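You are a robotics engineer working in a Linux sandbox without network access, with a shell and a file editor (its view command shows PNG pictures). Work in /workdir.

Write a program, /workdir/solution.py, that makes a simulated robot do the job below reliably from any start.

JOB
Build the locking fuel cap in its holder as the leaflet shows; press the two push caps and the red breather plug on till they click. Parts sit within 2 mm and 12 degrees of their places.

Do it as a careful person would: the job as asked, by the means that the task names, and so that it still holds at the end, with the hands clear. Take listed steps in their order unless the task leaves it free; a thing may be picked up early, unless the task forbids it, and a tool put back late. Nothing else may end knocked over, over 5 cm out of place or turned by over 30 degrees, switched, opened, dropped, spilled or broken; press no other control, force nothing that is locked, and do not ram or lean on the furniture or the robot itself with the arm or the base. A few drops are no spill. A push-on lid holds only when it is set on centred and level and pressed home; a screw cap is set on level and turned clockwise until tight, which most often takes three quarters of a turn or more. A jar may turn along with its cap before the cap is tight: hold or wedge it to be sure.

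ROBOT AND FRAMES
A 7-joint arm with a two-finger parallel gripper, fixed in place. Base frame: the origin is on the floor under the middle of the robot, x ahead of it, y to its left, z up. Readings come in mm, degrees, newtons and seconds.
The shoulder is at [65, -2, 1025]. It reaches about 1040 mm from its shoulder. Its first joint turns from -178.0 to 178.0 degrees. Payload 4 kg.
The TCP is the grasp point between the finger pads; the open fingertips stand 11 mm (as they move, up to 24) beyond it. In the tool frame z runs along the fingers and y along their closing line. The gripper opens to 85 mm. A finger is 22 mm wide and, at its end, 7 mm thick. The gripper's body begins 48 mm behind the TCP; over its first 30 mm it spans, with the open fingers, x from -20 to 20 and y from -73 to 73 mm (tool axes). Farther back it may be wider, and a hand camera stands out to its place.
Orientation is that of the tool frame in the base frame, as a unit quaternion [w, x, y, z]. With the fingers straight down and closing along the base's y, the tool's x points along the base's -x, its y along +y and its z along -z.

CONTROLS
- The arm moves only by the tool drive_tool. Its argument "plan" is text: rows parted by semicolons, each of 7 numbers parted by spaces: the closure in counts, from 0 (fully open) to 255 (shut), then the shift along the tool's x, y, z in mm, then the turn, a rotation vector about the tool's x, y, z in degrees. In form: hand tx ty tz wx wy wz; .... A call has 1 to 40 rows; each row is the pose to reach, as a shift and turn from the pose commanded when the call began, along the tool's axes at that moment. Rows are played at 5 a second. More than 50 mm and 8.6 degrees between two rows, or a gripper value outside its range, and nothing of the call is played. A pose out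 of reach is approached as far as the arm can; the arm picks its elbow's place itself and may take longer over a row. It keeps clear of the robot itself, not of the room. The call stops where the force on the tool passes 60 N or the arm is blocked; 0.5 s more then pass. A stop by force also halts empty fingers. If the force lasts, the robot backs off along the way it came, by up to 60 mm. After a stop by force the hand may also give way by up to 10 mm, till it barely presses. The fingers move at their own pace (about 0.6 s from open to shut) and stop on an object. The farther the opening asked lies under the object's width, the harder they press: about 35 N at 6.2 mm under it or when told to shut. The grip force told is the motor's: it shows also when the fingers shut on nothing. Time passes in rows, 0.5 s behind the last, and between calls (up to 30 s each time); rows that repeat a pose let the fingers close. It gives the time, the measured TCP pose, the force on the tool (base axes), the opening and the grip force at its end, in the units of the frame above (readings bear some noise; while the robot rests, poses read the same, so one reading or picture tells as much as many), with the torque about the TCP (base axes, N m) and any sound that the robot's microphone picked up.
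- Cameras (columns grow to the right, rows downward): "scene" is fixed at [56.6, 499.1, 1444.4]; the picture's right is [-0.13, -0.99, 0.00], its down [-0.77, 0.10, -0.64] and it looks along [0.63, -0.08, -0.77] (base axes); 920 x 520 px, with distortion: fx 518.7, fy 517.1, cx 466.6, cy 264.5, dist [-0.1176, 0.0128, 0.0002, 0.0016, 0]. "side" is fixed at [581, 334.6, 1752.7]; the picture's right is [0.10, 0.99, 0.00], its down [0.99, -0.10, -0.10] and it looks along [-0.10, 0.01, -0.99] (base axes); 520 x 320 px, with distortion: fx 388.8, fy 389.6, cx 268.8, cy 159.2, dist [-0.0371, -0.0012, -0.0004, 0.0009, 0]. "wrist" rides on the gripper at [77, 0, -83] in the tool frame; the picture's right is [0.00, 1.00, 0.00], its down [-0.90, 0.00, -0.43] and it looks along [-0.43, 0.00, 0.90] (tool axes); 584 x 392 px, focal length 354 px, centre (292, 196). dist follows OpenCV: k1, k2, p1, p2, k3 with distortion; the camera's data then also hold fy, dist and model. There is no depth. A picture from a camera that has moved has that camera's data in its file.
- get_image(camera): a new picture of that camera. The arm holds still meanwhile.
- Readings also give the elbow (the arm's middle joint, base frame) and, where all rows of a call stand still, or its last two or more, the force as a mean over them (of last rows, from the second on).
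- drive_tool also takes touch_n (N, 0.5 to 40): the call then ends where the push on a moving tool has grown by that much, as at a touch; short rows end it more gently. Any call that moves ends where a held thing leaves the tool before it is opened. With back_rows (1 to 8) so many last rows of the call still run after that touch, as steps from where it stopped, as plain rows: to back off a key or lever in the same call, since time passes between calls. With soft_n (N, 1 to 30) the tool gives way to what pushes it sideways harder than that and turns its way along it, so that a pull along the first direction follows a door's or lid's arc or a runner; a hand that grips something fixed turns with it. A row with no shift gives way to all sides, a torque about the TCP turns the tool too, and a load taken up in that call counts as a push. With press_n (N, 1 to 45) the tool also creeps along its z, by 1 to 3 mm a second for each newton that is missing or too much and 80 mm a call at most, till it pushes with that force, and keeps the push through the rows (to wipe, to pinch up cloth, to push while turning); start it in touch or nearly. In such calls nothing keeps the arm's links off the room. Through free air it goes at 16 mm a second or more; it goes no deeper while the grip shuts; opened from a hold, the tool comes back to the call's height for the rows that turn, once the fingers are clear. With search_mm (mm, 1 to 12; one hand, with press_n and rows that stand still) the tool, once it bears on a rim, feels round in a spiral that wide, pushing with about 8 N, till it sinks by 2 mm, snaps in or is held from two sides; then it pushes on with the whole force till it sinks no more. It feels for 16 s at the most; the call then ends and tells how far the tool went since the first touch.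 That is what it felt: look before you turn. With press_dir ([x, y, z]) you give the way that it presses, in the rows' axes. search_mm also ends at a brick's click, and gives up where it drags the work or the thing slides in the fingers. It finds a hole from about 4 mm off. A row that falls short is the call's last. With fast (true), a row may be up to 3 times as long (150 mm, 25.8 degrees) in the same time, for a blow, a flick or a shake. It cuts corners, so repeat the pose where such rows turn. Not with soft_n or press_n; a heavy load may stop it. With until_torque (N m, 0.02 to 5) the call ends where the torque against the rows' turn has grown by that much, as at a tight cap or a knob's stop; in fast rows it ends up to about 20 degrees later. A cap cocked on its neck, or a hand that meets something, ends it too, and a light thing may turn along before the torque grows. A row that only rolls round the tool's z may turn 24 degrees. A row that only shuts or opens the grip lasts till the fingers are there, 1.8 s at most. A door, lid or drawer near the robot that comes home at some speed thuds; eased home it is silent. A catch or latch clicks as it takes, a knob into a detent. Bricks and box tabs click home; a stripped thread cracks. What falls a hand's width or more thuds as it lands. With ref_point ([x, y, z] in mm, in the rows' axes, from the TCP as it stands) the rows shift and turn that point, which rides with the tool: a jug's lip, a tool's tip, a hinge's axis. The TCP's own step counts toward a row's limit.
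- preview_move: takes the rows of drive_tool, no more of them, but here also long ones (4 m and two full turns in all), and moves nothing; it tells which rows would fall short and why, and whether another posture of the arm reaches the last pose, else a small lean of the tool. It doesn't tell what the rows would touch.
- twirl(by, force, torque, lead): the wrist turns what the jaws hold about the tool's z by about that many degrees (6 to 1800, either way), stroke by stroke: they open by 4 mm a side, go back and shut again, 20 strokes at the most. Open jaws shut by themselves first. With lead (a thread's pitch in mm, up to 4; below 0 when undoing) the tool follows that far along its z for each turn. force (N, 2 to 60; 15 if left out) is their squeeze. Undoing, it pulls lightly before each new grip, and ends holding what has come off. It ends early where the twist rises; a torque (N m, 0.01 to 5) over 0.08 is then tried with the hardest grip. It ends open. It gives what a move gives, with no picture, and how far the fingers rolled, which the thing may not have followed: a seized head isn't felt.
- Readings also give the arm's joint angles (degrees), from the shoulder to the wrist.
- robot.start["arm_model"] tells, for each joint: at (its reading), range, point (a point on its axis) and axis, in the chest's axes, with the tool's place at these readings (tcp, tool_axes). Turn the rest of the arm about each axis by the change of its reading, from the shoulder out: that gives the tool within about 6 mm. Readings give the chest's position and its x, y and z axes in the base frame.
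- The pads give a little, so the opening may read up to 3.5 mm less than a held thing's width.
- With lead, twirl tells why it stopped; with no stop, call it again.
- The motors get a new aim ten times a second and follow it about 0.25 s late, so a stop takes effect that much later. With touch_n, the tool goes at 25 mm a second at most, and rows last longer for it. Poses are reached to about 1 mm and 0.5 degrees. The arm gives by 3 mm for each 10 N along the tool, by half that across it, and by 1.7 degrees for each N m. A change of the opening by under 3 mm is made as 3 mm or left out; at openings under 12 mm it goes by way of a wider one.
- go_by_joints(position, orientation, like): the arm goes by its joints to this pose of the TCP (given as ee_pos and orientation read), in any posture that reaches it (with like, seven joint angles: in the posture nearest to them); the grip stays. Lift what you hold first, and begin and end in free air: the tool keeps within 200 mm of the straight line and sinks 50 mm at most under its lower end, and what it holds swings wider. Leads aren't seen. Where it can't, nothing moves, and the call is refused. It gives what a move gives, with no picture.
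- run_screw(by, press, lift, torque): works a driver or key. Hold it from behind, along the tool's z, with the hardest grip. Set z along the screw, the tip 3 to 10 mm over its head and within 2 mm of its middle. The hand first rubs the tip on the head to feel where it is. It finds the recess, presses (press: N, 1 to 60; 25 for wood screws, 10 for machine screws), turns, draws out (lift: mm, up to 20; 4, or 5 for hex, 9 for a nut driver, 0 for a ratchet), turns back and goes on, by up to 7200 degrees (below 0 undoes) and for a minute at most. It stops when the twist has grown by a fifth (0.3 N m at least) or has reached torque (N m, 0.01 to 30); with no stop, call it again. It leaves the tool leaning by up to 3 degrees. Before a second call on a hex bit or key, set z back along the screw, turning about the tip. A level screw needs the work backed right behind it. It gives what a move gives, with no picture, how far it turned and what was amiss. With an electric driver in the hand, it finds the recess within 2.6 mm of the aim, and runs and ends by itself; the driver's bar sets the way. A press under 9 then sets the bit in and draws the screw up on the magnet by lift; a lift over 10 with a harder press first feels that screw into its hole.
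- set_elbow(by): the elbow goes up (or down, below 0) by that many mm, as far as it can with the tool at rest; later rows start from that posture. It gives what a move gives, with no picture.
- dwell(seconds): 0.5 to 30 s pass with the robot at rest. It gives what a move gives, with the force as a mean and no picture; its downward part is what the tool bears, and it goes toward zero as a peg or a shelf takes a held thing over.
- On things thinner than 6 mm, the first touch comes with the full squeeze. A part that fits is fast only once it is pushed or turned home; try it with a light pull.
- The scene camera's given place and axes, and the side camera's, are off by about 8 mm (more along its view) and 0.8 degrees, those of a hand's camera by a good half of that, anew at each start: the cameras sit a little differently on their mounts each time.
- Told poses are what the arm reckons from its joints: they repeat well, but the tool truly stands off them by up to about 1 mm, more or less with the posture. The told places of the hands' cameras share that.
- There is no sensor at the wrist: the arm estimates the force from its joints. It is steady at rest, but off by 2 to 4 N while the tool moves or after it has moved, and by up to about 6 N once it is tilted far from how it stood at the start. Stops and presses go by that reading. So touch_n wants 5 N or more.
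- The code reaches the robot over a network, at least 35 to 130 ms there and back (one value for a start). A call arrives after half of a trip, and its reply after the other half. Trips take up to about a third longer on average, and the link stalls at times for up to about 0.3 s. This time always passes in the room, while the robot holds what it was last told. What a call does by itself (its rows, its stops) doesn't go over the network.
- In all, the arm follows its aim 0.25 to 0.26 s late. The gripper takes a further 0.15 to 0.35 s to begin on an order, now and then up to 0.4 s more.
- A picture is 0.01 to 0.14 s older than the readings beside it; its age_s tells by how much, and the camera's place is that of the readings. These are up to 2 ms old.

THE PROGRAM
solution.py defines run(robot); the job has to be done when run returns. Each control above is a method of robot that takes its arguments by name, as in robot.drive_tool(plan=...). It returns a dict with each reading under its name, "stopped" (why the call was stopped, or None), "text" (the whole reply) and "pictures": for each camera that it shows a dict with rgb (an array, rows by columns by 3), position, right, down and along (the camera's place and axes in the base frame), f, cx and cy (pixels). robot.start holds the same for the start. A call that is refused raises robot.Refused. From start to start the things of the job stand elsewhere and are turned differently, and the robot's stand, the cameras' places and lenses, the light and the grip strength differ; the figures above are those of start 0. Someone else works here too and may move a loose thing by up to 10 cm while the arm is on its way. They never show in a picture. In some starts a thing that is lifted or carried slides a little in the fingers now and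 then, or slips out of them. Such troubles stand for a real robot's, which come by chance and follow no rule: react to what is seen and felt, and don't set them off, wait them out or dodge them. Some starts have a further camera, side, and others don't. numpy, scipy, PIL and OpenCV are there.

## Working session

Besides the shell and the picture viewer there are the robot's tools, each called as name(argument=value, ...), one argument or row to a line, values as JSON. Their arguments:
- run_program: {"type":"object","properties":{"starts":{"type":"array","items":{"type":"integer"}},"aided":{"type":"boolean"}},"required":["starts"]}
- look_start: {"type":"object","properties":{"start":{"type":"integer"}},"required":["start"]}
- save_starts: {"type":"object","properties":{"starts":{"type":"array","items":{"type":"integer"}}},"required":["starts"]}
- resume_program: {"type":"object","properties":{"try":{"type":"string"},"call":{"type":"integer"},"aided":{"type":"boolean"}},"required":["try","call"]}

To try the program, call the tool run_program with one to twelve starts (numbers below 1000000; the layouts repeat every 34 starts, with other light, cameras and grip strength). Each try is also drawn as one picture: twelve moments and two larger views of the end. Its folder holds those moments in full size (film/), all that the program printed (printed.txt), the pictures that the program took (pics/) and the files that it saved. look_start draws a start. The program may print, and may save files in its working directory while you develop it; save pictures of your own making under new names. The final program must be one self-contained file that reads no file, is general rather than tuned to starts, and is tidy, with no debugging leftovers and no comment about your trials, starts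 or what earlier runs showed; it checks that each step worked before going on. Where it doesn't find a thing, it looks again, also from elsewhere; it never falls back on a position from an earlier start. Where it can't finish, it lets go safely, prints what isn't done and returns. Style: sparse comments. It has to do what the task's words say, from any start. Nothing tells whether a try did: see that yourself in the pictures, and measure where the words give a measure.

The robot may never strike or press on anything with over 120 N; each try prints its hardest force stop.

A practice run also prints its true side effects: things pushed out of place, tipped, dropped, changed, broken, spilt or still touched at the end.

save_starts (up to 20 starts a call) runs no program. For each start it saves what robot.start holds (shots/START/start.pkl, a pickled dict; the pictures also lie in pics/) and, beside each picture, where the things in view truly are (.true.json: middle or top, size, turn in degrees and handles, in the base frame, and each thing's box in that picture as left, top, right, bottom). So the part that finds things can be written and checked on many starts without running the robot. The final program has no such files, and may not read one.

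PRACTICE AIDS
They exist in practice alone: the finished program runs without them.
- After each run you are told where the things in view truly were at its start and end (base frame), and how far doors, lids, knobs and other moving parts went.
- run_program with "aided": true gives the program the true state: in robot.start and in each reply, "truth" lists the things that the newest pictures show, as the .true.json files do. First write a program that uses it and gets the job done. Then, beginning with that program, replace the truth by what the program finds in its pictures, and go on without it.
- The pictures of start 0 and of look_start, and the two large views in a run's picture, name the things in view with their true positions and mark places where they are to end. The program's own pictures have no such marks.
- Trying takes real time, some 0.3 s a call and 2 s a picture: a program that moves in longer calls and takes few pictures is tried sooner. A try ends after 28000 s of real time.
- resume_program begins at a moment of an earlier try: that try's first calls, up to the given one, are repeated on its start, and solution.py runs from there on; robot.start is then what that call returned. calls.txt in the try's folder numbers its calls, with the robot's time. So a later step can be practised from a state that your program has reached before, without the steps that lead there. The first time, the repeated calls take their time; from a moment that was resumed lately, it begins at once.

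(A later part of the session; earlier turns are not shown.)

View /workdir/pics/a.png

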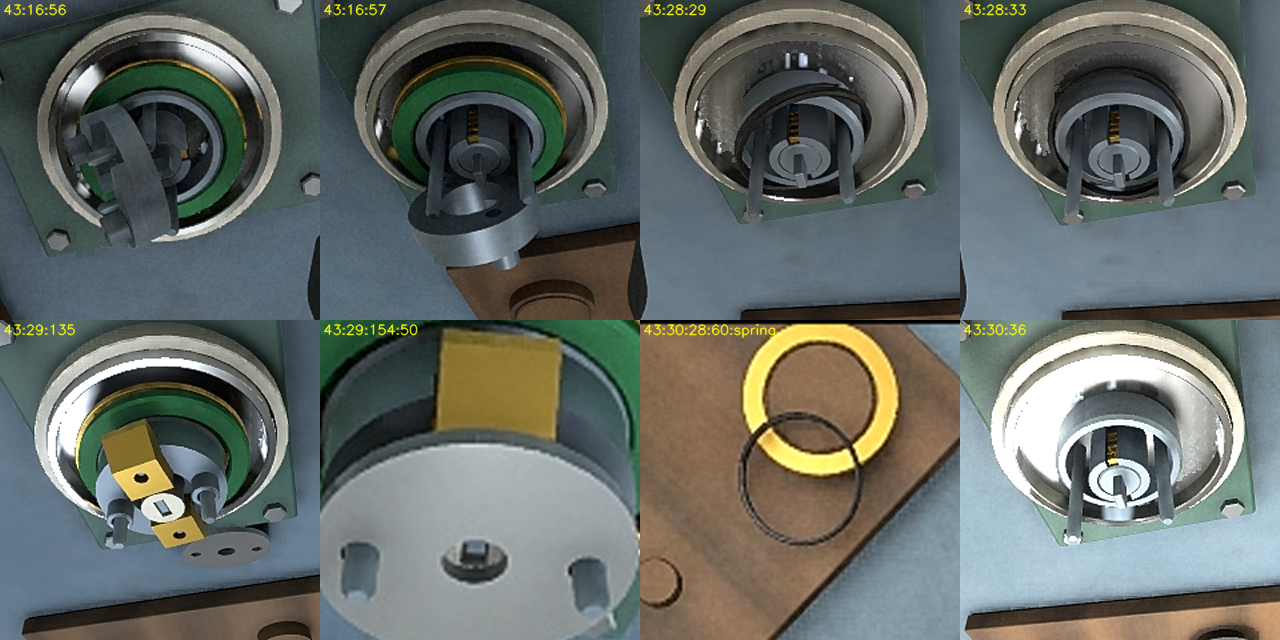

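```bash
cd /workdir && wc -l src/*.py && cat src/a_*.py src/b_*.py src/c_*.py
```

```text
   85 src/a_head.py
  136 src/b_shape.py
  221 src/c_parts.py
  185 src/d_view.py
  123 src/e_arm.py
  103 src/f_eye.py
  304 src/g_scene.py
  175 src/h_hand.py
  365 src/i_job.py
 1697 total
"""Builds the locking fuel cap in its holder.

Parts are found and measured by fitting edge models to pictures of the hand camera, which is
calibrated on the holder. Lengths are in mm, angles in degrees, poses are 4 x 4 matrices.
"""
import copy
import functools
import itertools

import cv2
import numpy as np
from scipy.optimize import least_squares
from scipy.spatial.distance import cdist
from scipy.spatial.transform import Rotation

X, Y, Z = np.eye(3)


def pose(at=(0, 0, 0), turn=(0, 0, 0)):
    T = np.eye(4)
    T[:3, :3] = cv2.Rodrigues(np.radians(np.asarray(turn, float)))[0]
    T[:3, 3] = at
    return T


def shift(x=0.0, y=0.0, z=0.0):
    return pose((x, y, z))


def spin(axis, angle):
    return pose(turn=axis * angle)


def inv(T):
    out = np.eye(4)
    out[:3, :3] = T[:3, :3].T
    out[:3, 3] = -T[:3, :3].T @ T[:3, 3]
    return out


def apply(T, points):
    return np.asarray(points, float) @ T[:3, :3].T + T[:3, 3]


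def turn_of(T):
    return Rotation.from_matrix(T[:3, :3]).as_rotvec(degrees=True)


def yaw_of(T):
    return np.degrees(np.arctan2(T[1, 0] - T[0, 1], T[0, 0] + T[1, 1]))


def heading(v):
    return np.degrees(np.arctan2(v[1], v[0]))


def norm(v):
    return np.linalg.norm(v, axis=-1)


def wrap(angle, period=360.0):
    return (angle + period / 2) % period - period / 2


def angle_between(a, b):
    return np.degrees(np.arccos(np.clip(a @ b / (norm(a) * norm(b)), -1, 1)))


def moved(T, by):
    out = T.copy()
    out[:3, 3] += by
    return out


def placed(T, at):
    out = T.copy()
    out[:3, 3] = at
    return out


def circle(r, z, n=16):
    a = np.linspace(0, 2 * np.pi, n, endpoint=False)
    return np.c_[r * np.cos(a), r * np.sin(a), np.full(n, z)]


class Shape:
    """A solid of cones and blocks, added or cut in order, with the edges that a picture can show."""

    def __init__(self, step=1.0):
        self.step = step
        self.solids, self.lumps, self.walls, self.lines, self.soft = [], [], [], [], []

    def ring(self, r, z, at=(0, 0), soft=False):
        """A round edge; a soft one shows only where it forms the outline."""
        a = np.linspace(0, 2 * np.pi, max(12, int(2 * np.pi * r / self.step)), endpoint=False)
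        c, s = np.cos(a), np.sin(a)
        (self.soft if soft else self.lines).append(np.c_[at[0] + r * c, at[1] + r * s, z + 0 * a, -s, c, 0 * a])
        return self

    def line(self, a, b):
        a, b = np.array(a, float), np.array(b, float)
        n = max(2, int(norm(b - a) / self.step))
        t = (np.arange(n)[:, None] + 0.5) / n
        self.lines.append(np.c_[a + (b - a) * t, np.tile((b - a) / norm(b - a), (n, 1))])
        return self

    def cone(self, r, z0, z1, at=(0, 0), top=None, cut=False, rims=(0, 1)):
        top = r if top is None else top
        slope = (top - r) / (z1 - z0)

        def holds(p):
            z = p[..., 2]
            inside = (p[..., 0] - at[0]) ** 2 + (p[..., 1] - at[1]) ** 2 < (r + slope * (z - z0)) ** 2
            return inside & (z >= z0) & (z <= z1)
        self.solids.append((holds, cut))
        for k in rims:
            self.ring((r, top)[k], (z0, z1)[k], at)
        n = round(np.hypot(z1 - z0, top - r) / self.step)
        if not cut:
            self.lumps.append(circle(max(r, top), z1, 24) + (*at, 0))
            self.walls += [(*at, z0 + h, r + slope * h, slope) for h in (np.arange(n) + 0.5) / max(n, 1) * (z1 - z0)]
        return self

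    def lathe(self, profile, cut=False):
        """A smooth round solid; the profile is (r, z) from the bottom up."""
        for (r, z), (top, height) in zip(profile, profile[1:]):
            self.cone(r, z, height, top=top, cut=cut, rims=()).ring(top, height, soft=True)
        return self.ring(*profile[0], soft=True)

    def prism(self, outline, y0, y1, cut=False, edges=True):
        """The convex outline, (x, z) counter-clockwise, drawn out along y."""
        sides = list(zip(outline, outline[1:] + outline[:1]))

        def holds(p):
            inside = (p[..., 1] >= y0) & (p[..., 1] <= y1)
            for a, b in sides:
                inside &= (b[0] - a[0]) * (p[..., 2] - a[1]) >= (b[1] - a[1]) * (p[..., 0] - a[0])
            return inside
        self.solids.append((holds, cut))
        if not cut:
            self.lumps.append([(x, y, z) for x, z in outline for y in (y0, y1)])
        for a, b in sides if edges else ():
            self.line((a[0], y0, a[1]), (a[0], y1, a[1]))
            for y in (y0, y1):
                self.line((a[0], y, a[1]), (b[0], y, b[1]))
        return self

    def block(self, xs, ys, zs, **how):
        return self.prism([(xs[0], zs[0]), (xs[1], zs[0]), (xs[1], zs[1]), (xs[0], zs[1])], *ys, **how)

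    def holds(self, points):
        inside = np.zeros(points.shape[:-1], bool)
        for holds, cut in self.solids:
            inside = inside & ~holds(points) if cut else inside | holds(points)
        return inside

    def finish(self):
        """Keeps the lines that are real creases."""
        lines, self.soft = (np.vstack([np.zeros((0, 6)), *found]) for found in (self.lines, self.soft))
        u = np.cross(lines[:, 3:], [0.31, 0.17, 0.93])
        u /= norm(u)[:, None]
        a = np.linspace(0, 2 * np.pi, 48, endpoint=False)[:, None, None]
        share = self.holds(lines[:, :3] + 0.15 * (np.cos(a) * u + np.sin(a) * np.cross(lines[:, 3:], u))).mean(0)
        bounds = np.vstack([lines, self.soft])[:, :3]
        self.low, self.high = bounds.min(0) - 1, bounds.max(0) + 1
        lines = lines[(abs(share - 0.5) > 0.06) & (abs(share - 0.5) < 0.45)]
        self.lines = lines[np.sort(np.unique(lines[:, :3].round(1), axis=0, return_index=True)[1])]
        self.walls = np.array(self.walls).reshape(-1, 5)
        self.points = np.vstack([self.lines[::2], self.soft[::4]])[:, :3]
        return self

    def hides(self, points, eye):
        """Whether the solid stands between the points and the eye, both in its own frame."""
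        way = eye - points
        way = np.where(abs(way) < 1e-6, 1e-6, way) / norm(way)[:, None]
        a, b = (self.low - points) / way, (self.high - points) / way
        near, far = np.maximum(np.minimum(a, b).max(1), 0.6), np.maximum(a, b).min(1)
        hidden = far > near
        if hidden.any():
            t = near[hidden, None] + (far - near)[hidden, None] * np.linspace(0, 1, 30) ** 1.5
            hidden[hidden] = self.holds(points[hidden, None] + way[hidden, None] * t[..., None]).any(1)
        return hidden

    def edges(self, eye):
        """Points and directions of the creases and outlines that show from the eye."""
        x, y, z, r, slope = self.walls.T
        c = (r + slope * (eye[2] - z)) / np.maximum(np.hypot(eye[0] - x, eye[1] - y), 1e-6)
        way = (eye - self.soft[:, :3]) / norm(eye - self.soft[:, :3])[:, None] / 4
        found = [self.lines, self.soft[~self.holds(self.soft[:, :3] + way) & ~self.holds(self.soft[:, :3] - way)]]
        for side in (-1, 1):
            a = np.arctan2(eye[1] - y, eye[0] - x) + side * np.arccos(np.clip(c, -1, 1))
            out = np.c_[np.cos(a), np.sin(a), 0 * a]
            rim = np.c_[x, y, z] + out * r[:, None]
            real = (abs(c) < 1) & self.holds(rim - 0.1 * out) & ~self.holds(rim + 0.1 * out)
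            found.append(np.c_[rim, out * slope[:, None] + Z][real])
        found = np.vstack(found)
        return found[~self.hides(found[:, :3], eye)]


class Group:
    """Shapes at fixed poses that act as one."""

    def __init__(self, items):
        self.items = items

    def hides(self, points, eye, but=None):
        hidden = np.zeros(len(points), bool)
        for k, (shape, T) in enumerate(self.items):
            if k != but:
                hidden |= shape.hides(apply(inv(T), points), apply(inv(T), eye))
        return hidden

    def edges(self, eye):
        found = [np.zeros((0, 6))]
        for k, (shape, T) in enumerate(self.items):
            lines = shape.edges(apply(inv(T), eye))
            lines = np.c_[apply(T, lines[:, :3]), lines[:, 3:] @ T[:3, :3].T]
            found.append(lines[~self.hides(lines[:, :3], eye, but=k)])
        return np.vstack(found)


POST, PIN, OPEN = 14.5, 15.0, 85.0
CORNERS = np.array([(-1, -1), (1, -1), (1, 1), (-1, 1)])
BOLTS = CORNERS * (53, 36)
PLATE_TOP, BOARD_TOP, PEDESTAL_TOP = 8.0, 12.0, 20.0


def holder_shape():
    s = Shape(2).block((-61, 61), (-45, 45), (0, PLATE_TOP)).cone(44, PLATE_TOP, 16.7, rims=(1,))
    s.cone(40, PLATE_TOP, 16.7, cut=True, rims=(1,))
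    for at in BOLTS:
        s.cone(4.2, PLATE_TOP, 10.8, at, rims=(1,))
    return s


def shell_shape():
    s = Shape(1.2).cone(39, 0, 12.5, rims=(1,)).cone(36.2, 5, 12.5, cut=True, rims=(1,))
    s.cone(21.6, 5, 18, rims=(1,)).cone(21.6, 18, 19, top=20.4, rims=(1,)).cone(18, 5, 19, cut=True, rims=(1,))
    s.cone(10.1, 5, 25.8, rims=(1,)).cone(7.1, 5, 25.8, cut=True, rims=(1,))
    s.block((-10.5, 10.5), (-1.7, 1.7), (5, 25.8), cut=True)
    for y in (-POST, POST):
        s.cone(2, 5, 45, (0, y), rims=()).cone(2, 45, 46.1, (0, y), top=1.3, rims=(1,))
    return s


def barrel_shape():
    s = Shape(0.7).cone(6.8, 0, 20.4).block((-3.5, 3.5), (-1.25, 1.25), (20.4, 29.8))
    for z in np.arange(5) * 3.0 + 5.2:
        s.block((-8.8, 8.8), (-1.3, 1.3), (z, z + 1), edges=False)
    for x in (-8.8, 8.8):
        for y in (-1.3, 1.3):
            s.line((x, y, 5.2), (x, y, 18.2))
    return s


def spring_shape():
    section = [(0.17, 1), (0.64, 1.23), (0.9, 1.58), (1, 2), (1, 4), (0.9, 4.42), (0.64, 4.77), (0.17, 5)]
    return Shape(1.5).lathe([(23.1 + r, z) for r, z in section]).lathe([(23.1 - r, z) for r, z in section], cut=True)


def plate_shape():
    return Shape(1.5).cone(30, 0, 2.3).cone(22.4, 0, 2.3, cut=True)


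def gasket_shape():
    s = Shape(1.5).cone(28, 0, 1, top=29, rims=(1,)).cone(29, 1, 4.4, rims=(1,)).cone(29, 4.4, 5.4, top=28, rims=(1,))
    return s.cone(22, 0, 4.4, cut=True, rims=(1,)).cone(22, 4.4, 5.4, top=22.8, cut=True, rims=(1,)).ring(22, 0.01)


def body_shape():
    s = Shape().cone(21, 0, 10.9).cone(10.3, 0, 10.9, cut=True)
    s.block((-22, 22), (-7.4, 7.4), (7, 10.9), cut=True).ring(21, 7).ring(10.3, 7)
    for side in (-1, 1):
        s.cone(4.15, 10.9, 17.3, (0, side * POST)).cone(2.45, 0, 17.3, (0, side * POST), cut=True)
        s.cone(1.8, 7, 14, (side * PIN, 0), rims=(0,)).cone(1.8, 14, 15, (side * PIN, 0), top=1.1, rims=(1,))
    return s


def cam_shape():
    return Shape(0.6).cone(6.6, 0, 10).block((-3.7, 3.7), (-1.65, 1.65), (0, 10), cut=True)


def latch_shape():
    outline = [(-7.7, 0), (12.2, 0), (12.2, 1.9), (5, 10), (-7.7, 10)]
    return Shape(0.7).prism(outline, -7, 7).cone(2.05, 0, 10, cut=True)


def cover_shape():
    s = Shape().cone(21, 0, 2.4).cone(4.15, 0, 2.4, cut=True)
    for y in (-POST, POST):
        s.cone(2.35, 0, 2.4, (0, y), cut=True)
    return s


def cap_shape():
    s = Shape(0.6).cone(5.9, 0, 6.5, rims=(0,)).lathe([(5.9, 6.5), (5.5, 7.7), (4.7, 8.6), (2.3, 9.6)])
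    return s.cone(2, 0, 7, cut=True, rims=(0,))


def plug_shape():
    s = Shape(0.6).cone(3.6, 0, 2.8).cone(6.95, 2.8, 10.9).cone(6.95, 10.9, 12, top=6)
    return s.cone(1.2, 4, 12, cut=True)


class Kind:
    """A kind of part. Its core lies inside the solid; tint is its colour against white, shade its contrast."""

    def __init__(self, name, shape, radius, height, core, tint, shade=0, period=0, rests=()):
        self.name, self.shape, self.radius, self.height = name, shape.finish(), radius, height
        self.core, self.tint, self.shade, self.period = circle(*core), np.array(tint), shade, period
        self.hull = np.vstack([shape.points, Z * height, (0, 0, 0)])
        self.middle, self.large = X * (self.hull[:, 0].min() + self.hull[:, 0].max()) / 2 + Z * height / 2, radius > 15
        self.seated, self.shows_swing = 0.5, True
        self.mark = (self.core, self.tint) if norm(tint) > 0.5 else None
        self.rests = [self.grounded(T) for T in (np.eye(4), *rests)]

    def grounded(self, T):
        """The pose shifted so that the part rests over the origin."""
        return moved(T, -np.r_[apply(T, self.middle)[:2], apply(T, self.hull)[:, 2].min()])

    def likeness(self, tone):
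        """How well tones, taken against white and the surroundings, suit this kind. Glare takes colour away."""
        strength = np.clip(tone[..., :2] @ self.tint / (self.tint @ self.tint + 1e-9), 0.55, 1.3)
        miss = norm(tone[..., :2] - strength[..., None] * self.tint) / (0.09 + 0.25 * norm(self.tint) + 0.06 * (self.shade < 0))
        return np.exp(-miss ** 4 / 2) * (np.clip(tone[..., 2] * self.shade / 0.2, 0, 1) if self.shade else 1)

    def random_pose(self, middle, rng):
        """A pose with the middle at this point, tipped by chance from one of the ways to rest."""
        rest, tip = self.rests[rng.integers(len(self.rests))], rng.normal(0, 18 if self.large else 28, 2)
        return pose(middle, (*tip, 0)) @ spin(Z, rng.uniform(0, 360)) @ placed(rest, 0) @ shift(*-self.middle)

    def resting_poses(self, at):
        """Every way to rest over this point, in lists of one attitude each."""
        for rest in self.rests:
            period = 360 if abs(rest[2, 2]) < 0.5 else self.period
            yield [pose(at, Z * yaw) @ rest for yaw in range(0, period or 1, 3 if self.large else 15)]


HOLDER, SHELL = holder_shape().finish(), shell_shape().finish()
BOARD = Shape(6).block((-95, 95), (-95, 95), (0, BOARD_TOP)).finish()
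LEAFLET = Shape(6).prism([(0, 0), (190, 0), (139, 265)], -210, 210).finish()
STEEL, BRASS, WOOD, GREEN = (-0.08, 0.1), (0.17, -0.65), (0.17, -0.14), (-0.21, 0.0)
UPTURNED, LYING = spin(X, 180), spin(Y, -90)
BARREL = Kind("barrel", barrel_shape(), 6.8, 29.8, (4, 17), STEEL, period=180, rests=[LYING @ spin(Z, a) for a in (55, 90, 125)])
SPRING = Kind("spring", spring_shape(), 24.2, 6, (23.3, 3), (0.03, 0.02), shade=-1)
PLATE = Kind("plate", plate_shape(), 30, 2.3, (26, 1), BRASS)
GASKET = Kind("gasket", gasket_shape(), 29, 5.4, (25.5, 3), (-0.65, -0.35))
BODY = Kind("body", body_shape(), 21, 17.3, (17, 5), STEEL, period=180, rests=[UPTURNED])
CAM = Kind("cam", cam_shape(), 6.6, 10, (4.6, 9.5), (0, 0), shade=1, period=180, rests=[LYING @ spin(Z, a) for a in (0, 60, 120)])
LATCH = Kind("latch", latch_shape(), 7, 10, (4, 6), BRASS, period=360, rests=[UPTURNED, LYING, spin(X, 90), spin(X, -90)])
COVER = Kind("cover", cover_shape(), 21, 2.4, (9, 1), (-0.02, 0.04), period=180)
CAP = Kind("cap", cap_shape(), 5.9, 9.6, (3.5, 5), (-0.05, 0.08), shade=-1, rests=[UPTURNED, LYING])
PLUG = Kind("plug", plug_shape(), 6.95, 12, (4, 7), (0.8, 0), rests=[UPTURNED, LYING])
RINGS = (SPRING, PLATE, GASKET)
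BARREL.shows_swing = CAP.shows_swing = False
# In its tower the barrel shows few edges, but its brass wafers show in the slots.
BARREL.seated = 0.25
BARREL.mark = np.array(list(itertools.product((-8.3, -7.5, 7.5, 8.3), (-0.6, 0, 0.6), [18.2]))), np.array(BRASS)


def fingertip(width):
    """How far the fingertips stand beyond the TCP at this opening."""
    return np.sqrt(57.5 ** 2 - (width - 11) ** 2 / 4) - 33.4


def fingers_shape(width):
    s, tip = Shape(50), fingertip(width)
    for side in (-1, 1):
        for half, inner, outer, end in ((11.5, 0.2, 7.5, 0.5), (8.5, 7, 14.5, -7.5), (14, 1, 60, -38)):
            ys = sorted((side * (width / 2 + inner), side * (width / 2 + outer)))
            s.block((-half, half), ys, (tip - 60, tip + end))
    return s.finish()


@functools.lru_cache(256)
def hand_points(width):
    """Points on the outside of the fingers, the palm, the camera and the wrist, in the tool's frame."""
    fingers = [(x, side * (width / 2 + out), fingertip(width) - back) for x in np.linspace(-11, 11, 9)
               for out, back in ((0, 0), (3.5, 0), (7, 0), (14.5, 8), (24, 35)) for side in (-1, 1)]
    flanks = [(x, side * (width / 2 + out), fingertip(width) - back) for x in (-11, 11)
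              for out in (0, 3.5, 7) for back in range(3, 37, 3) for side in (-1, 1)]
    palm = [(x, y, z) for x in (-20, 20) for y in np.linspace(-1, 1, 9) * (56 + width / 5) for z in (-48, -78)]
    camera = [(x, y, z) for x in (50, 75, 100) for y in np.linspace(-45, 45, 5) for z in (-70, -115)]
    return np.vstack([fingers, flanks, palm, camera, *(circle(47, z) for z in range(-90, -341, -35))])


class Grip:
    """A way to hold a part: the width, the lowest and highest place for the fingertips, and the hand's yaws.

    The grip lies offset along the part's x and leans that way by roll. The fingers open wider by gap and keep air
    under them; with air below 0 they scrape the ground. In the shell they stay above floor. A part that may turn
    in the grip gets as narrow as least.
    """

    def __init__(self, width, low, high, yaws=(0,), offset=0, tilt=0, roll=0, gap=14, air=0.5, floor=0, least=None):
        self.width, self.low, self.high, self.offset, self.roll = width, low, high, offset, roll
        self.gap, self.air, self.floor, self.least = gap, air, floor, least or width
        self.yaws, self.tilts = [yaw + flip for yaw in yaws for flip in (0, 180)], range(-tilt, tilt + 1, 5)


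class Step:
    """A part's seat in the shell's frame. The part engages depth above it and, till it is pressed, stands proud."""

    def __init__(self, kind, seat, grips, depth, turns=(0,), parent=None, proud=0):
        self.kind, self.grips, self.depth, self.parent, self.proud = kind, grips, depth, parent, proud
        self.seats = [seat @ spin(Z, turn + flip) for turn in turns for flip in range(0, 360, kind.period or 180)]


ANY = range(0, 180, 15)
CAP_GRIPS, LATCH_GRIPS = [Grip(11.8, 2.5, 4, floor=39.5)], [Grip(14, 5, 6.5, offset=3, floor=30.7)]
# The gasket is taken by its wall, so that it stays round; on its pedestal only a leaning hand gets deep enough.
GASKET_GRIPS = [Grip(9.7, 0.6, 1.2, (90,), offset=24.2, floor=19.4),
                Grip(9.7, -0.8, -0.4, (90,), offset=22.8, roll=25, gap=8, air=-3.1, floor=13.3)]
STEPS = [
    Step(BARREL, shift(z=5), [Grip(7, 22.3, 24, (90,), floor=26.8)], 21),
    Step(SPRING, shift(z=5), [Grip(48.4, 1.5, 3.5, tilt=20, floor=13)], 14, ANY),
    Step(PLATE, shift(z=11), [Grip(60, -2.6, 0.3, tilt=20, air=-2.6, floor=13.5)], 8, ANY),
    Step(GASKET, shift(z=13.2), GASKET_GRIPS, 7, proud=4.3),
    Step(BODY, shift(z=19), [Grip(42, 2.5, 4.5, ANY, tilt=20, floor=20)], 27),
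    Step(CAM, shift(z=26), [Grip(13.2, 6, 7, (90,), floor=35)], 9, parent=BARREL),
    Step(LATCH, shift(PIN + 0.3, 0, 26), LATCH_GRIPS, 8, parent=BODY),
    Step(LATCH, spin(Z, 180) @ shift(PIN + 0.3, 0, 26), LATCH_GRIPS, 8, parent=BODY),
    Step(COVER, shift(z=36.4), [Grip(42, -2, 0.3, ANY, tilt=20, air=-2, floor=36.7)], 9.8),
    Step(CAP, shift(0, POST, 38.8), CAP_GRIPS, 7.4, (90,), proud=1.4),
    Step(CAP, shift(0, -POST, 38.8), CAP_GRIPS, 7.4, (90,), proud=1.4),
    Step(PLUG, shift(z=36.1), [Grip(13.9, 4.5, 7, floor=39.5)], 2.8, (90,), parent=COVER, proud=1.2),
]
# Grips that serve only to move a standing part to where the hand can take it well.
CARRYING_GRIPS = {
    BARREL: [Grip(13.6, 8, 14, (0, -30, -15, 15, 30), tilt=40), Grip(17.6, 8, 12, (90,), tilt=40)],
    SPRING: [Grip(48.4, 1, 3.5, tilt=40)],
    PLATE: [Grip(60, -2.6, 0.5, tilt=40, air=-2.6)],
    GASKET: [Grip(9.7, 0.6, 1.2, (90,), offset=24.2, tilt=30), GASKET_GRIPS[1]],
    BODY: [Grip(42, 2, 5.5, ANY, tilt=40)],
    CAM: [Grip(13.2, 3, 7, ANY, tilt=40)],
    LATCH: [Grip(14, 3, 6.5, tilt=40), Grip(19.9, 0.5, 0.8, (90,), offset=2.25)],
    COVER: [Grip(42, -2, 0.5, ANY, tilt=40, air=-2)],
    CAP: [Grip(11.8, 1.5, 4.5, tilt=40)],
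    PLUG: [Grip(13.9, 4, 8, tilt=40)],
}
```

```bash
cd /workdir && cat src/d_*.py src/e_*.py src/f_*.py
```

```text
class View:
    """A picture of the hand camera, with the camera's and the tool's pose."""

    def __init__(self, picture, width):
        self.told = pose(picture["position"])
        u, _, v = np.linalg.svd(np.c_[picture["right"], picture["down"], picture["along"]])
        self.told[:3, :3] = u @ v
        self.cam = self.tool = self.told
        self.f, self.centre = picture["f"], np.array([picture["cx"], picture["cy"]]) - 0.5
        self.rgb = picture["rgb"]
        self.size = np.array(self.rgb.shape[1::-1])
        self.fingers = fingers_shape(width)
        self.image = cv2.GaussianBlur(np.sqrt(self.rgb.astype(np.float32) + 6) * 16, (0, 0), 0.7)
        r, g, b = np.moveaxis(np.log((self.image / 16) ** 2 + 2), 2, 0)
        self.tone = np.dstack([r - g, b - g, (r + g + b) / 3])
        gx, gy = (cv2.Sobel(self.image, cv2.CV_32F, *d, scale=0.125) for d in ((1, 0), (0, 1)))
        power = (gx * gx + gy * gy).sum(2)
        self.noise = max(2.5 * np.sqrt(np.percentile(power, 35)), 2.0)
        # Edge directions as doubled angles, so that the sign of an edge doesn't count.
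        self.grain = np.dstack([(gx * gx - gy * gy).sum(2), 2 * (gx * gy).sum(2)]) / (power + self.noise ** 2)[..., None]
        self.grain = self.grain.astype(np.float32)

    @property
    def eye(self):
        return self.cam[:3, 3]

    def project(self, points):
        q = apply(inv(self.cam), points)
        return q[..., :2] / np.maximum(q[..., 2:], 1e-3) * self.f + self.centre

    def at_height(self, pixels, z):
        q = (np.asarray(pixels, float) - self.centre) / self.f
        way = q @ self.cam[:3, :2].T + self.cam[:3, 2]
        return self.eye + way * ((z - self.eye[2]) / np.minimum(way[..., 2], -1e-3))[..., None]

    def shows(self, points, others=(), border=3):
        uv = self.project(points)
        seen = ((uv > border) & (uv < self.size - 1 - border)).all(-1)
        for shape, T in [(self.fingers, self.tool), *others]:
            if seen.any():
                seen[seen] = ~shape.hides(apply(inv(T), points[seen]), apply(inv(T), self.eye))
        return seen

    def tones(self, points):
        """Log colours at the points that show: red and blue against green, and brightness."""
        seen = self.shows(points)
        col, row = self.project(points[seen]).round().astype(int).T
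        return seen, self.tone[row, col].astype(float)

    def focused(self, kind, white, known):
        """A copy in which the edges of known things don't count, nor much those away from the kind's colour."""
        expected, view = np.zeros_like(self.grain), copy.copy(self)
        uv, normal = self.draw(self.edges(Group(known), np.eye(4)), np.eye(4))
        for pixel, way in zip(uv.round().astype(int).tolist(), doubled(normal).tolist()):
            cv2.circle(expected, pixel, 2, way, -1)
        tone = self.tone - np.r_[white, 0]
        tone[..., 2] -= cv2.GaussianBlur(tone[..., 2], (0, 0), 25)
        weight = 0.3 + 0.7 * cv2.dilate(cv2.blur(kind.likeness(tone), (3, 3)), np.ones((9, 9)))
        novel = self.grain - expected * np.maximum((self.grain * expected).sum(2), 0)[..., None]
        view.grain = (novel * weight[..., None]).astype(np.float32)
        return view

    def edges(self, shape, T, others=()):
        """The model's edges that show here, in the model's frame."""
        lines = shape.edges(apply(inv(T), self.eye))
        lines = lines[self.shows(apply(T, lines[:, :3]), others)]
        way = apply(inv(T), self.eye) - lines[:, :3]
        return lines[norm(np.cross(way, lines[:, 3:])) > 0.25 * norm(way)]

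    def draw(self, lines, T):
        """Pixels of the edges and the normals across them."""
        uv = self.project(apply(T, lines[:, :3]))
        along = self.project(apply(T, lines[:, :3] + 0.1 * lines[:, 3:])) - uv
        return uv, along[:, ::-1] * [-1, 1] / np.maximum(norm(along), 1e-9)[:, None]

    def nearest_edges(self, uv, normal, reach):
        """For each pixel, the offset of the picture's edge along the normal, and its weight."""
        steps = np.arange(-int(6 * reach + 5), int(6 * reach + 5) + 1) / 3
        profile = sample(self.image, uv[:, None] + normal[:, None] * steps[:, None], cv2.INTER_CUBIC)
        slope, steps = norm(profile[:, 4:] - profile[:, :-4]) * 0.75, steps[2:-2]
        left, mid, right = slope[:, :-2], slope[:, 1:-1], slope[:, 2:]
        merit = np.sqrt(mid) * ((mid >= left) & (mid > right)) * np.exp(-0.5 * (steps[1:-1] / reach) ** 2)
        at = np.arange(len(uv)), merit.argmax(1)
        left, mid, right = left[at], mid[at], right[at]
        offset = steps[1:-1][at[1]] + np.clip((left - right) / np.minimum(left - 2 * mid + right, -1e-6), -1, 1) / 6
        return offset, (merit[at] > 0) * mid ** 2 / (mid ** 2 + 4 * self.noise ** 2)

    def agreement(self, lines, T):
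        """How well the picture's edges run along the model's, from -1 to 1."""
        if len(lines) < 12:
            return 0.0
        uv, normal = self.draw(lines, T)
        return float((sample(self.grain, uv[:, None])[:, 0] * doubled(normal)).sum(1).mean())

    def pull(self, points, normal):
        """Pixels along the normals for each mm that the points move."""
        q = apply(inv(self.cam), points)
        return np.c_[normal, -(normal * q[:, :2]).sum(1) / q[:, 2]] * self.f / q[:, 2:] @ self.cam[:3, :3].T


def sample(image, uv, how=cv2.INTER_LINEAR):
    return cv2.remap(image, uv.astype(np.float32), None, how, borderMode=cv2.BORDER_REPLICATE)


def doubled(normal):
    return np.c_[normal[:, 0] ** 2 - normal[:, 1] ** 2, 2 * normal[:, 0] * normal[:, 1]]


def search(view, shape, poses, radius, others=()):
    """Slides each pose level by up to radius to where it suits the picture; the best come first."""
    found = []
    for T in poses:
        lines = view.edges(shape, T, others)
        if len(lines) < 12:
            continue
        uv, normal = view.draw(lines, T)
        middle = apply(T, lines[:, :3].mean(0))
        reach = int(radius * view.f / norm(middle - view.eye)) + 1
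        low = np.floor(uv.min(0)).astype(int) - 1
        size = np.ceil(uv.max(0)).astype(int) + 2 - low
        stamp = np.zeros((size[1], size[0], 2), np.float32)
        cell = np.round(uv - low).astype(int)
        np.add.at(stamp, (cell[:, 1], cell[:, 0]), doubled(normal) / len(uv))
        window = cv2.warpAffine(view.grain, np.c_[np.eye(2), reach - low], tuple(map(int, size + 2 * reach)))
        _, score, _, at = cv2.minMaxLoc(cv2.matchTemplate(window, stamp, cv2.TM_CCORR))
        found.append((score, moved(T, view.at_height(view.project(middle) + at - reach, middle[2]) - middle)))
    return sorted(found, key=lambda item: -item[0])


def search_twice(views, shape, poses, radius):
    """Searches in the first view, then slides the best poses along its sight till they suit the second."""
    found = []
    for score, T in search(views[0], shape, poses, radius)[:60]:
        lines, way = views[1].edges(shape, T), T[:3, 3] - views[0].eye
        depths = (moved(T, way / norm(way) * by) for by in np.arange(-12, 12, 0.8))
        found.append(best_of((P, score * views[1].agreement(lines, P)) for P in depths))
    return [T for T, _ in sorted(found, key=lambda item: -item[1])]


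def solve(rows, misses, weights, slack, drift, reach):
    """A robust least-squares step; drift is how far the unknowns already are from their prior."""
    step = np.zeros(len(slack))
    for _ in range(4):
        w = weights / (1 + (2.5 * (misses - rows @ step) / reach) ** 2)
        step = np.linalg.solve(rows.T @ (rows * w[:, None]) + np.diag(1 / slack ** 2),
                               rows.T @ (w * misses) - drift / slack ** 2)
    return step


def nudged(T, step, axes=np.eye(3)):
    """The pose shifted, and turned about its own origin, along these axes."""
    return placed(pose(turn=axes @ step[3:]) @ T, T[:3, 3] + axes @ step[:3])


def slopes(view, lines, T, reach, axes=np.eye(3)):
    """How the edges' pixels follow a nudge of the pose, how far they miss, and their weights."""
    uv, normal = view.draw(lines, T)
    points = apply(T, lines[:, :3])
    pull = view.pull(points, normal)
    rows = np.c_[pull @ axes, np.radians(np.cross(points - T[:3, 3], pull) @ axes)]
    return (rows, *view.nearest_edges(uv, normal, reach))


NARROW, WIDE = (2.5, 1.5, 1.2, 0.9, 0.9), (6, 4, 2.5, 1.5, 1.2, 0.9, 0.9)


def fit(views, shape, prior, slack, others=(), axes=np.eye(3), reaches=NARROW):
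    """The pose that lays the model's edges on the pictures', and how well they agree."""
    slack, drift, T = np.array(slack, float), np.zeros(6), prior
    for k, reach in enumerate(reaches):
        if k % 2 == 0 and k < len(reaches) - 1:
            seen = [(view, view.edges(shape, T, others)) for view in views]
            seen = [(view, lines) for view, lines in seen if len(lines) >= 12]
        if not seen:
            return prior, 0.0
        data = zip(*(slopes(view, lines, T, reach, axes) for view, lines in seen))
        drift += solve(*map(np.concatenate, data), slack, drift, reach)
        T = nudged(prior, drift, axes)
    return T, np.mean([view.agreement(lines, T) for view, lines in seen])


def best_of(fits):
    return max(fits, key=lambda item: item[1], default=(None, 0.0))


DOWN = spin(Y, 180)


def hand_pose(at, yaw, lean=(0, 0, 0)):
    """The tool pointing down, turned by yaw, then swung by the level rotation vector lean."""
    return pose(at, lean) @ spin(Z, yaw) @ DOWN


def yaw_and_lean(T):
    axis = np.cross(-Z, T[:3, 2])
    lean = axis / max(norm(axis), 1e-9) * angle_between(-Z, T[:3, 2])
    return yaw_of(pose(turn=-lean) @ T @ DOWN), lean


class Arm:
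    """Drives the tool to poses in the base frame and keeps track of what was commanded."""

    def __init__(self, robot):
        self.robot, self.closure, self.clicks = robot, 0, 0
        self.read(robot.start)
        self.aim = self.now
        model = robot.start["arm_model"]
        joints = np.array(model["point"]) + robot.start["chest position"]
        self.base = np.r_[joints[0, :2], joints[1, 2]]
        self.upper, self.fore = norm(joints[3] - joints[1]), norm(joints[5] - joints[3])
        self.hand = norm(np.add(model["tcp"], robot.start["chest position"]) - joints[5])

    def read(self, reply):
        w, x, y, z = reply["orientation"]
        self.reply, self.width = reply, reply["gripper_width"]
        self.now = pose(reply["ee_pos"], Rotation.from_quat([x, y, z, w]).as_rotvec(degrees=True))
        heard = [line for line in reply.get("text", "").splitlines() if line.startswith("heard")]
        self.clicks += any("snap" in line or "click" in line for line in heard)

    @property
    def mishap(self):
        return "a part slipped out" if "left the tool" in (self.reply["stopped"] or "") else "the arm was stopped"

    def outward(self, at):
        return np.r_[(at - self.base)[:2], 0] / norm((at - self.base)[:2])

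    def posture(self, T):
        """With the elbow up: the reach to spare, the wrist's bend and the hand's roll at this pose."""
        to_wrist = T[:3, 3] - self.hand * T[:3, 2] - self.base
        span, out = norm(to_wrist), np.r_[to_wrist[:2], 0] / norm(to_wrist[:2])
        sag = np.arccos(np.clip((span ** 2 + self.fore ** 2 - self.upper ** 2) / (2 * span * self.fore), -1, 1))
        pitch = np.arctan2(to_wrist[2], to_wrist @ out) - sag
        fore = out * np.cos(pitch) + Z * np.sin(pitch)
        hinge = np.cross(fore, T[:3, 2])
        bend = angle_between(fore, T[:3, 2]) * np.sign(hinge @ np.cross(Z, out))
        return self.upper + self.fore - span, bend, heading([-hinge @ T[:3, 1], hinge @ T[:3, 0]])

    def reaches(self, T, spare=10):
        left, bend, roll = self.posture(T)
        return spare < left < 370 and 22 < bend < 110 and abs(roll) < 165

    def play(self, poses, **how):
        """Plays the poses as rows; False if the call ended early."""
        for k in range(0, len(poses), 40):
            rows = [inv(self.aim) @ T for T in poses[k:k + 40]]
            plan = ";".join("%d %.2f %.2f %.2f %.3f %.3f %.3f" % (self.closure, *T[:3, 3], *turn_of(T)) for T in rows)
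            self.read(self.robot.drive_tool(plan=plan, **how))
            self.aim = poses[k:k + 40][-1]
            if self.reply["stopped"] or "out of reach" in self.reply["text"]:
                self.aim = self.now
                return False
        return True

    def line(self, start, end, step):
        """Rows from start to end that keep the wrist's roll inside its range."""
        (yaw0, lean0), (yaw1, lean1) = yaw_and_lean(start), yaw_and_lean(end)
        roll0, roll1 = self.posture(start)[2], self.posture(end)[2]
        if start is self.aim:
            roll0 += 360 * round((self.reply["joint angles"][6] - roll0) / 360)
        if abs(roll1 - roll0) > 340:
            roll1 = roll0
        turn = roll1 - roll0 + wrap(yaw1 - yaw0 - roll1 + roll0)
        way = end[:3, 3] - start[:3, 3]
        n = int(max(norm(way) / step, (abs(turn) + norm(lean1 - lean0)) / 8.3)) + 1
        return [hand_pose(start[:3, 3] + way * t, yaw0 + turn * t, lean0 + (lean1 - lean0) * t)
                for t in np.arange(1, n + 1) / n]

    def follow(self, poses, step=45.0):
        """Goes through the poses in free air."""
        rows = []
        for start, end in zip([self.aim] + poses, poses):
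            rows += self.line(start, end, step)
        done = self.play(rows)
        miss = inv(self.aim) @ self.now
        trust = 1.0 if norm(miss[:3, 3]) > 1.8 or norm(turn_of(miss)) > 0.8 else 0.3
        self.aim = self.aim @ pose(miss[:3, 3] * trust, turn_of(miss) * trust)
        return done

    def slide(self, by, step=10.0, **how):
        n = int(norm(np.asarray(by, float)) / step) + 1
        return self.play([moved(self.aim, np.multiply(by, (k + 1) / n)) for k in range(n)], **how)

    def lift(self, by):
        """Rises straight up, also after a stop on the way."""
        goal = self.now[2, 3] + by
        for _ in range(2):
            if self.slide(Z * (goal - self.aim[2, 3]), 8):
                break

    def grip(self, width):
        self.closure = int(np.clip(round(255 - 3 * width), 0, 255))
        self.play([self.aim] * 2)

    def push(self, force, **how):
        """Presses straight down from where the tool is."""
        self.play([self.aim] * 8, press_n=force, press_dir=(-self.aim[2, :3]).tolist(), **how)
        self.aim = self.now

    def unwind(self, azimuth):
        """Brings the arm into its plain posture, elbow up, high over the bench at this bearing."""
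        T = hand_pose(self.base + apply(spin(Z, azimuth), (520, 0, 35)), azimuth - 90)
        x, y, z, w = Rotation.from_matrix(T[:3, :3]).as_quat()
        try:
            self.read(self.robot.go_by_joints(position=T[:3, 3].tolist(), orientation=[w, x, y, z],
                                              like=[azimuth, 20, 0, 85, 0, 80, 90]))
            self.aim = self.now
        except self.robot.Refused:
            self.follow([T])


class Eye:
    """The hand camera: takes views, and learns how it truly sits on the hand."""

    def __init__(self, arm):
        self.arm, self.fault, self.mounts = arm, np.eye(4), []
        self.look()

    def look(self):
        view = View(self.arm.robot.get_image(camera="wrist")["pictures"]["wrist"], self.arm.width)
        self.mounts.append(inv(self.arm.now) @ view.told)
        self.mount = pose(np.median([T[:3, 3] for T in self.mounts], 0), np.median([turn_of(T) for T in self.mounts], 0))
        view.cam, view.tool = view.told @ self.fault, view.told @ inv(self.mount)
        return view

    def viewpoint(self, at, distance, yaw, tilt=0, lean=(0, 0, 0)):
        """The tool pose that shows this point in the picture's middle at this distance."""
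        T = hand_pose((0, 0, 0), yaw, lean) @ spin(Y, tilt)
        return placed(T, at - apply(T @ self.mount @ self.fault, Z * distance))

    def sight_fingertips(self, views):
        """The point between the fully open fingertips, in the camera's frame."""
        tip, edges = fingertip(OPEN), Shape()
        for y in (-OPEN / 2, OPEN / 2):
            edges.line((-7, y, tip), (7, y, tip))
        slack, drift = np.array([0.01, 5, 5, 0.01, 0.01, 0.01]), np.zeros(6)
        for reach in (9, 9, *WIDE):
            data = zip(*(slopes(view, np.vstack(edges.lines), view.tool @ pose(drift[:3]), reach, view.tool[:3, :3])
                         for view in views))
            drift += solve(*map(np.concatenate, data), slack, drift, reach)
        return apply(inv(self.mount @ self.fault), drift[:3] + Z * tip)

    def calibrate(self, sightings, holder, tips=None):
        """Sightings are views with the holder's pose in the camera's frame. Gives the holder's pose."""
        def misses(x):
            fault = pose(x[:3], x[3:6])
            out = [x[:3] / (4, 4, 8), x[3:6] / 0.4]
            if tips is not None:
                out.append((apply(self.mount @ fault, tips) - Z * fingertip(OPEN))[1:] / 0.15)
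            for view, seen in sightings:
                reckoned = inv(view.told @ fault) @ pose(x[6:9], Z * x[9])
                far = max(norm(seen[:3, 3]) / 200, 1)
                out.append((apply(reckoned, 12 * Z) - apply(seen, 12 * Z)) / (0.25 * far, 0.25 * far, 0.4 * far ** 2))
                out.append(turn_of(inv(reckoned) @ seen) / (0.8, 0.8, 0.2))
            return np.concatenate(out)
        best = least_squares(misses, np.r_[np.zeros(6), holder[:3, 3], yaw_of(holder)], loss="soft_l1")
        self.fault = pose(best.x[:3], best.x[3:6])
        for view, _ in sightings:
            view.cam = view.told @ self.fault
        return pose(best.x[6:9], Z * best.x[9])


def sight_holder(view, guess, depth, turn, radius):
    """The holder's pose in a view, where its distance, turn and place are this uncertain."""
    way = guess[:3, 3] - view.eye
    steps = np.arange(-int(50 * depth / norm(way)), int(50 * depth / norm(way)) + 1) / 50
    poses = [moved(guess, way * s) @ spin(Z, a) for s in steps for a in np.arange(-turn, turn + 1, 2)]
    fits = [fit([view], HOLDER, T, (3, 3, 3, 0.3, 0.3, 1)) for _, T in search(view, HOLDER, poses, radius)[:3]]
    return best_of(fits)


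def peaks(response, apart, least):
    """Pixels of the local maxima, strongest first."""
    row, col = np.nonzero((response >= cv2.dilate(response, np.ones((int(apart) | 1,) * 2))) & (response > least))
    return np.c_[col, row][np.argsort(-response[row, col])]


def roundness(view, radii):
    """For each pixel, how well circles of these radii round it suit the picture's edges."""
    half = int(max(radii)) + 3
    offset = np.mgrid[-half:half + 1, -half:half + 1][::-1].reshape(2, -1).T
    weight = sum(np.maximum(1 - abs(norm(offset) - r), 0) for r in radii)
    stamp = doubled(offset / np.maximum(norm(offset), 1)[:, None]) * (weight / weight.sum())[:, None]
    stamp = stamp.reshape(2 * half + 1, -1, 2)
    return sum(cv2.filter2D(view.grain[..., k], -1, stamp[..., k], borderType=cv2.BORDER_CONSTANT) for k in (0, 1))


def busyness(view, radius):
    """For each pixel, how much of its surroundings is edges that run in different directions."""
    grain = view.grain * norm(view.grain)[..., None]
    mean = cv2.GaussianBlur(np.dstack([grain, norm(grain)]), (0, 0), radius)
    return mean[..., 2] - norm(mean[..., :2])


def spot_holder(view):
    """The holder's pose in a view from straight above, at any distance: a pale ring on a green plate."""
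    rings = []
    for distance in np.geomspace(220, 700, 40):
        response = roundness(view, view.f / distance * np.array([44, 39.5]))
        for pixel in peaks(response, 30, 0.25)[:4]:
            at = view.at_height(pixel, view.eye[2] - distance)
            ring, plate = view.tones(at + circle(42, 0, 32))[1], view.tones(at + circle(49, -8, 32))[1]
            if len(ring) > 24 and len(plate) > 24:
                contrast = plate - np.median(ring, 0)
                green = (norm(contrast[:, :2] - GREEN) < 0.12) & (contrast[:, 2] < -0.2)
                rings.append((response[pixel[1], pixel[0]] * green.mean(), at - 16 * Z))
    fits = []
    for score, at in sorted(rings, key=lambda item: -item[0])[:3]:
        if score > 0.1:
            found = search(view, HOLDER, [pose(at, Z * yaw) for yaw in range(-90, 90, 3)], 4)
            fits += [sight_holder(view, T, 16, 2, 4) for _, T in found[:1]]
    return best_of(fits)
```

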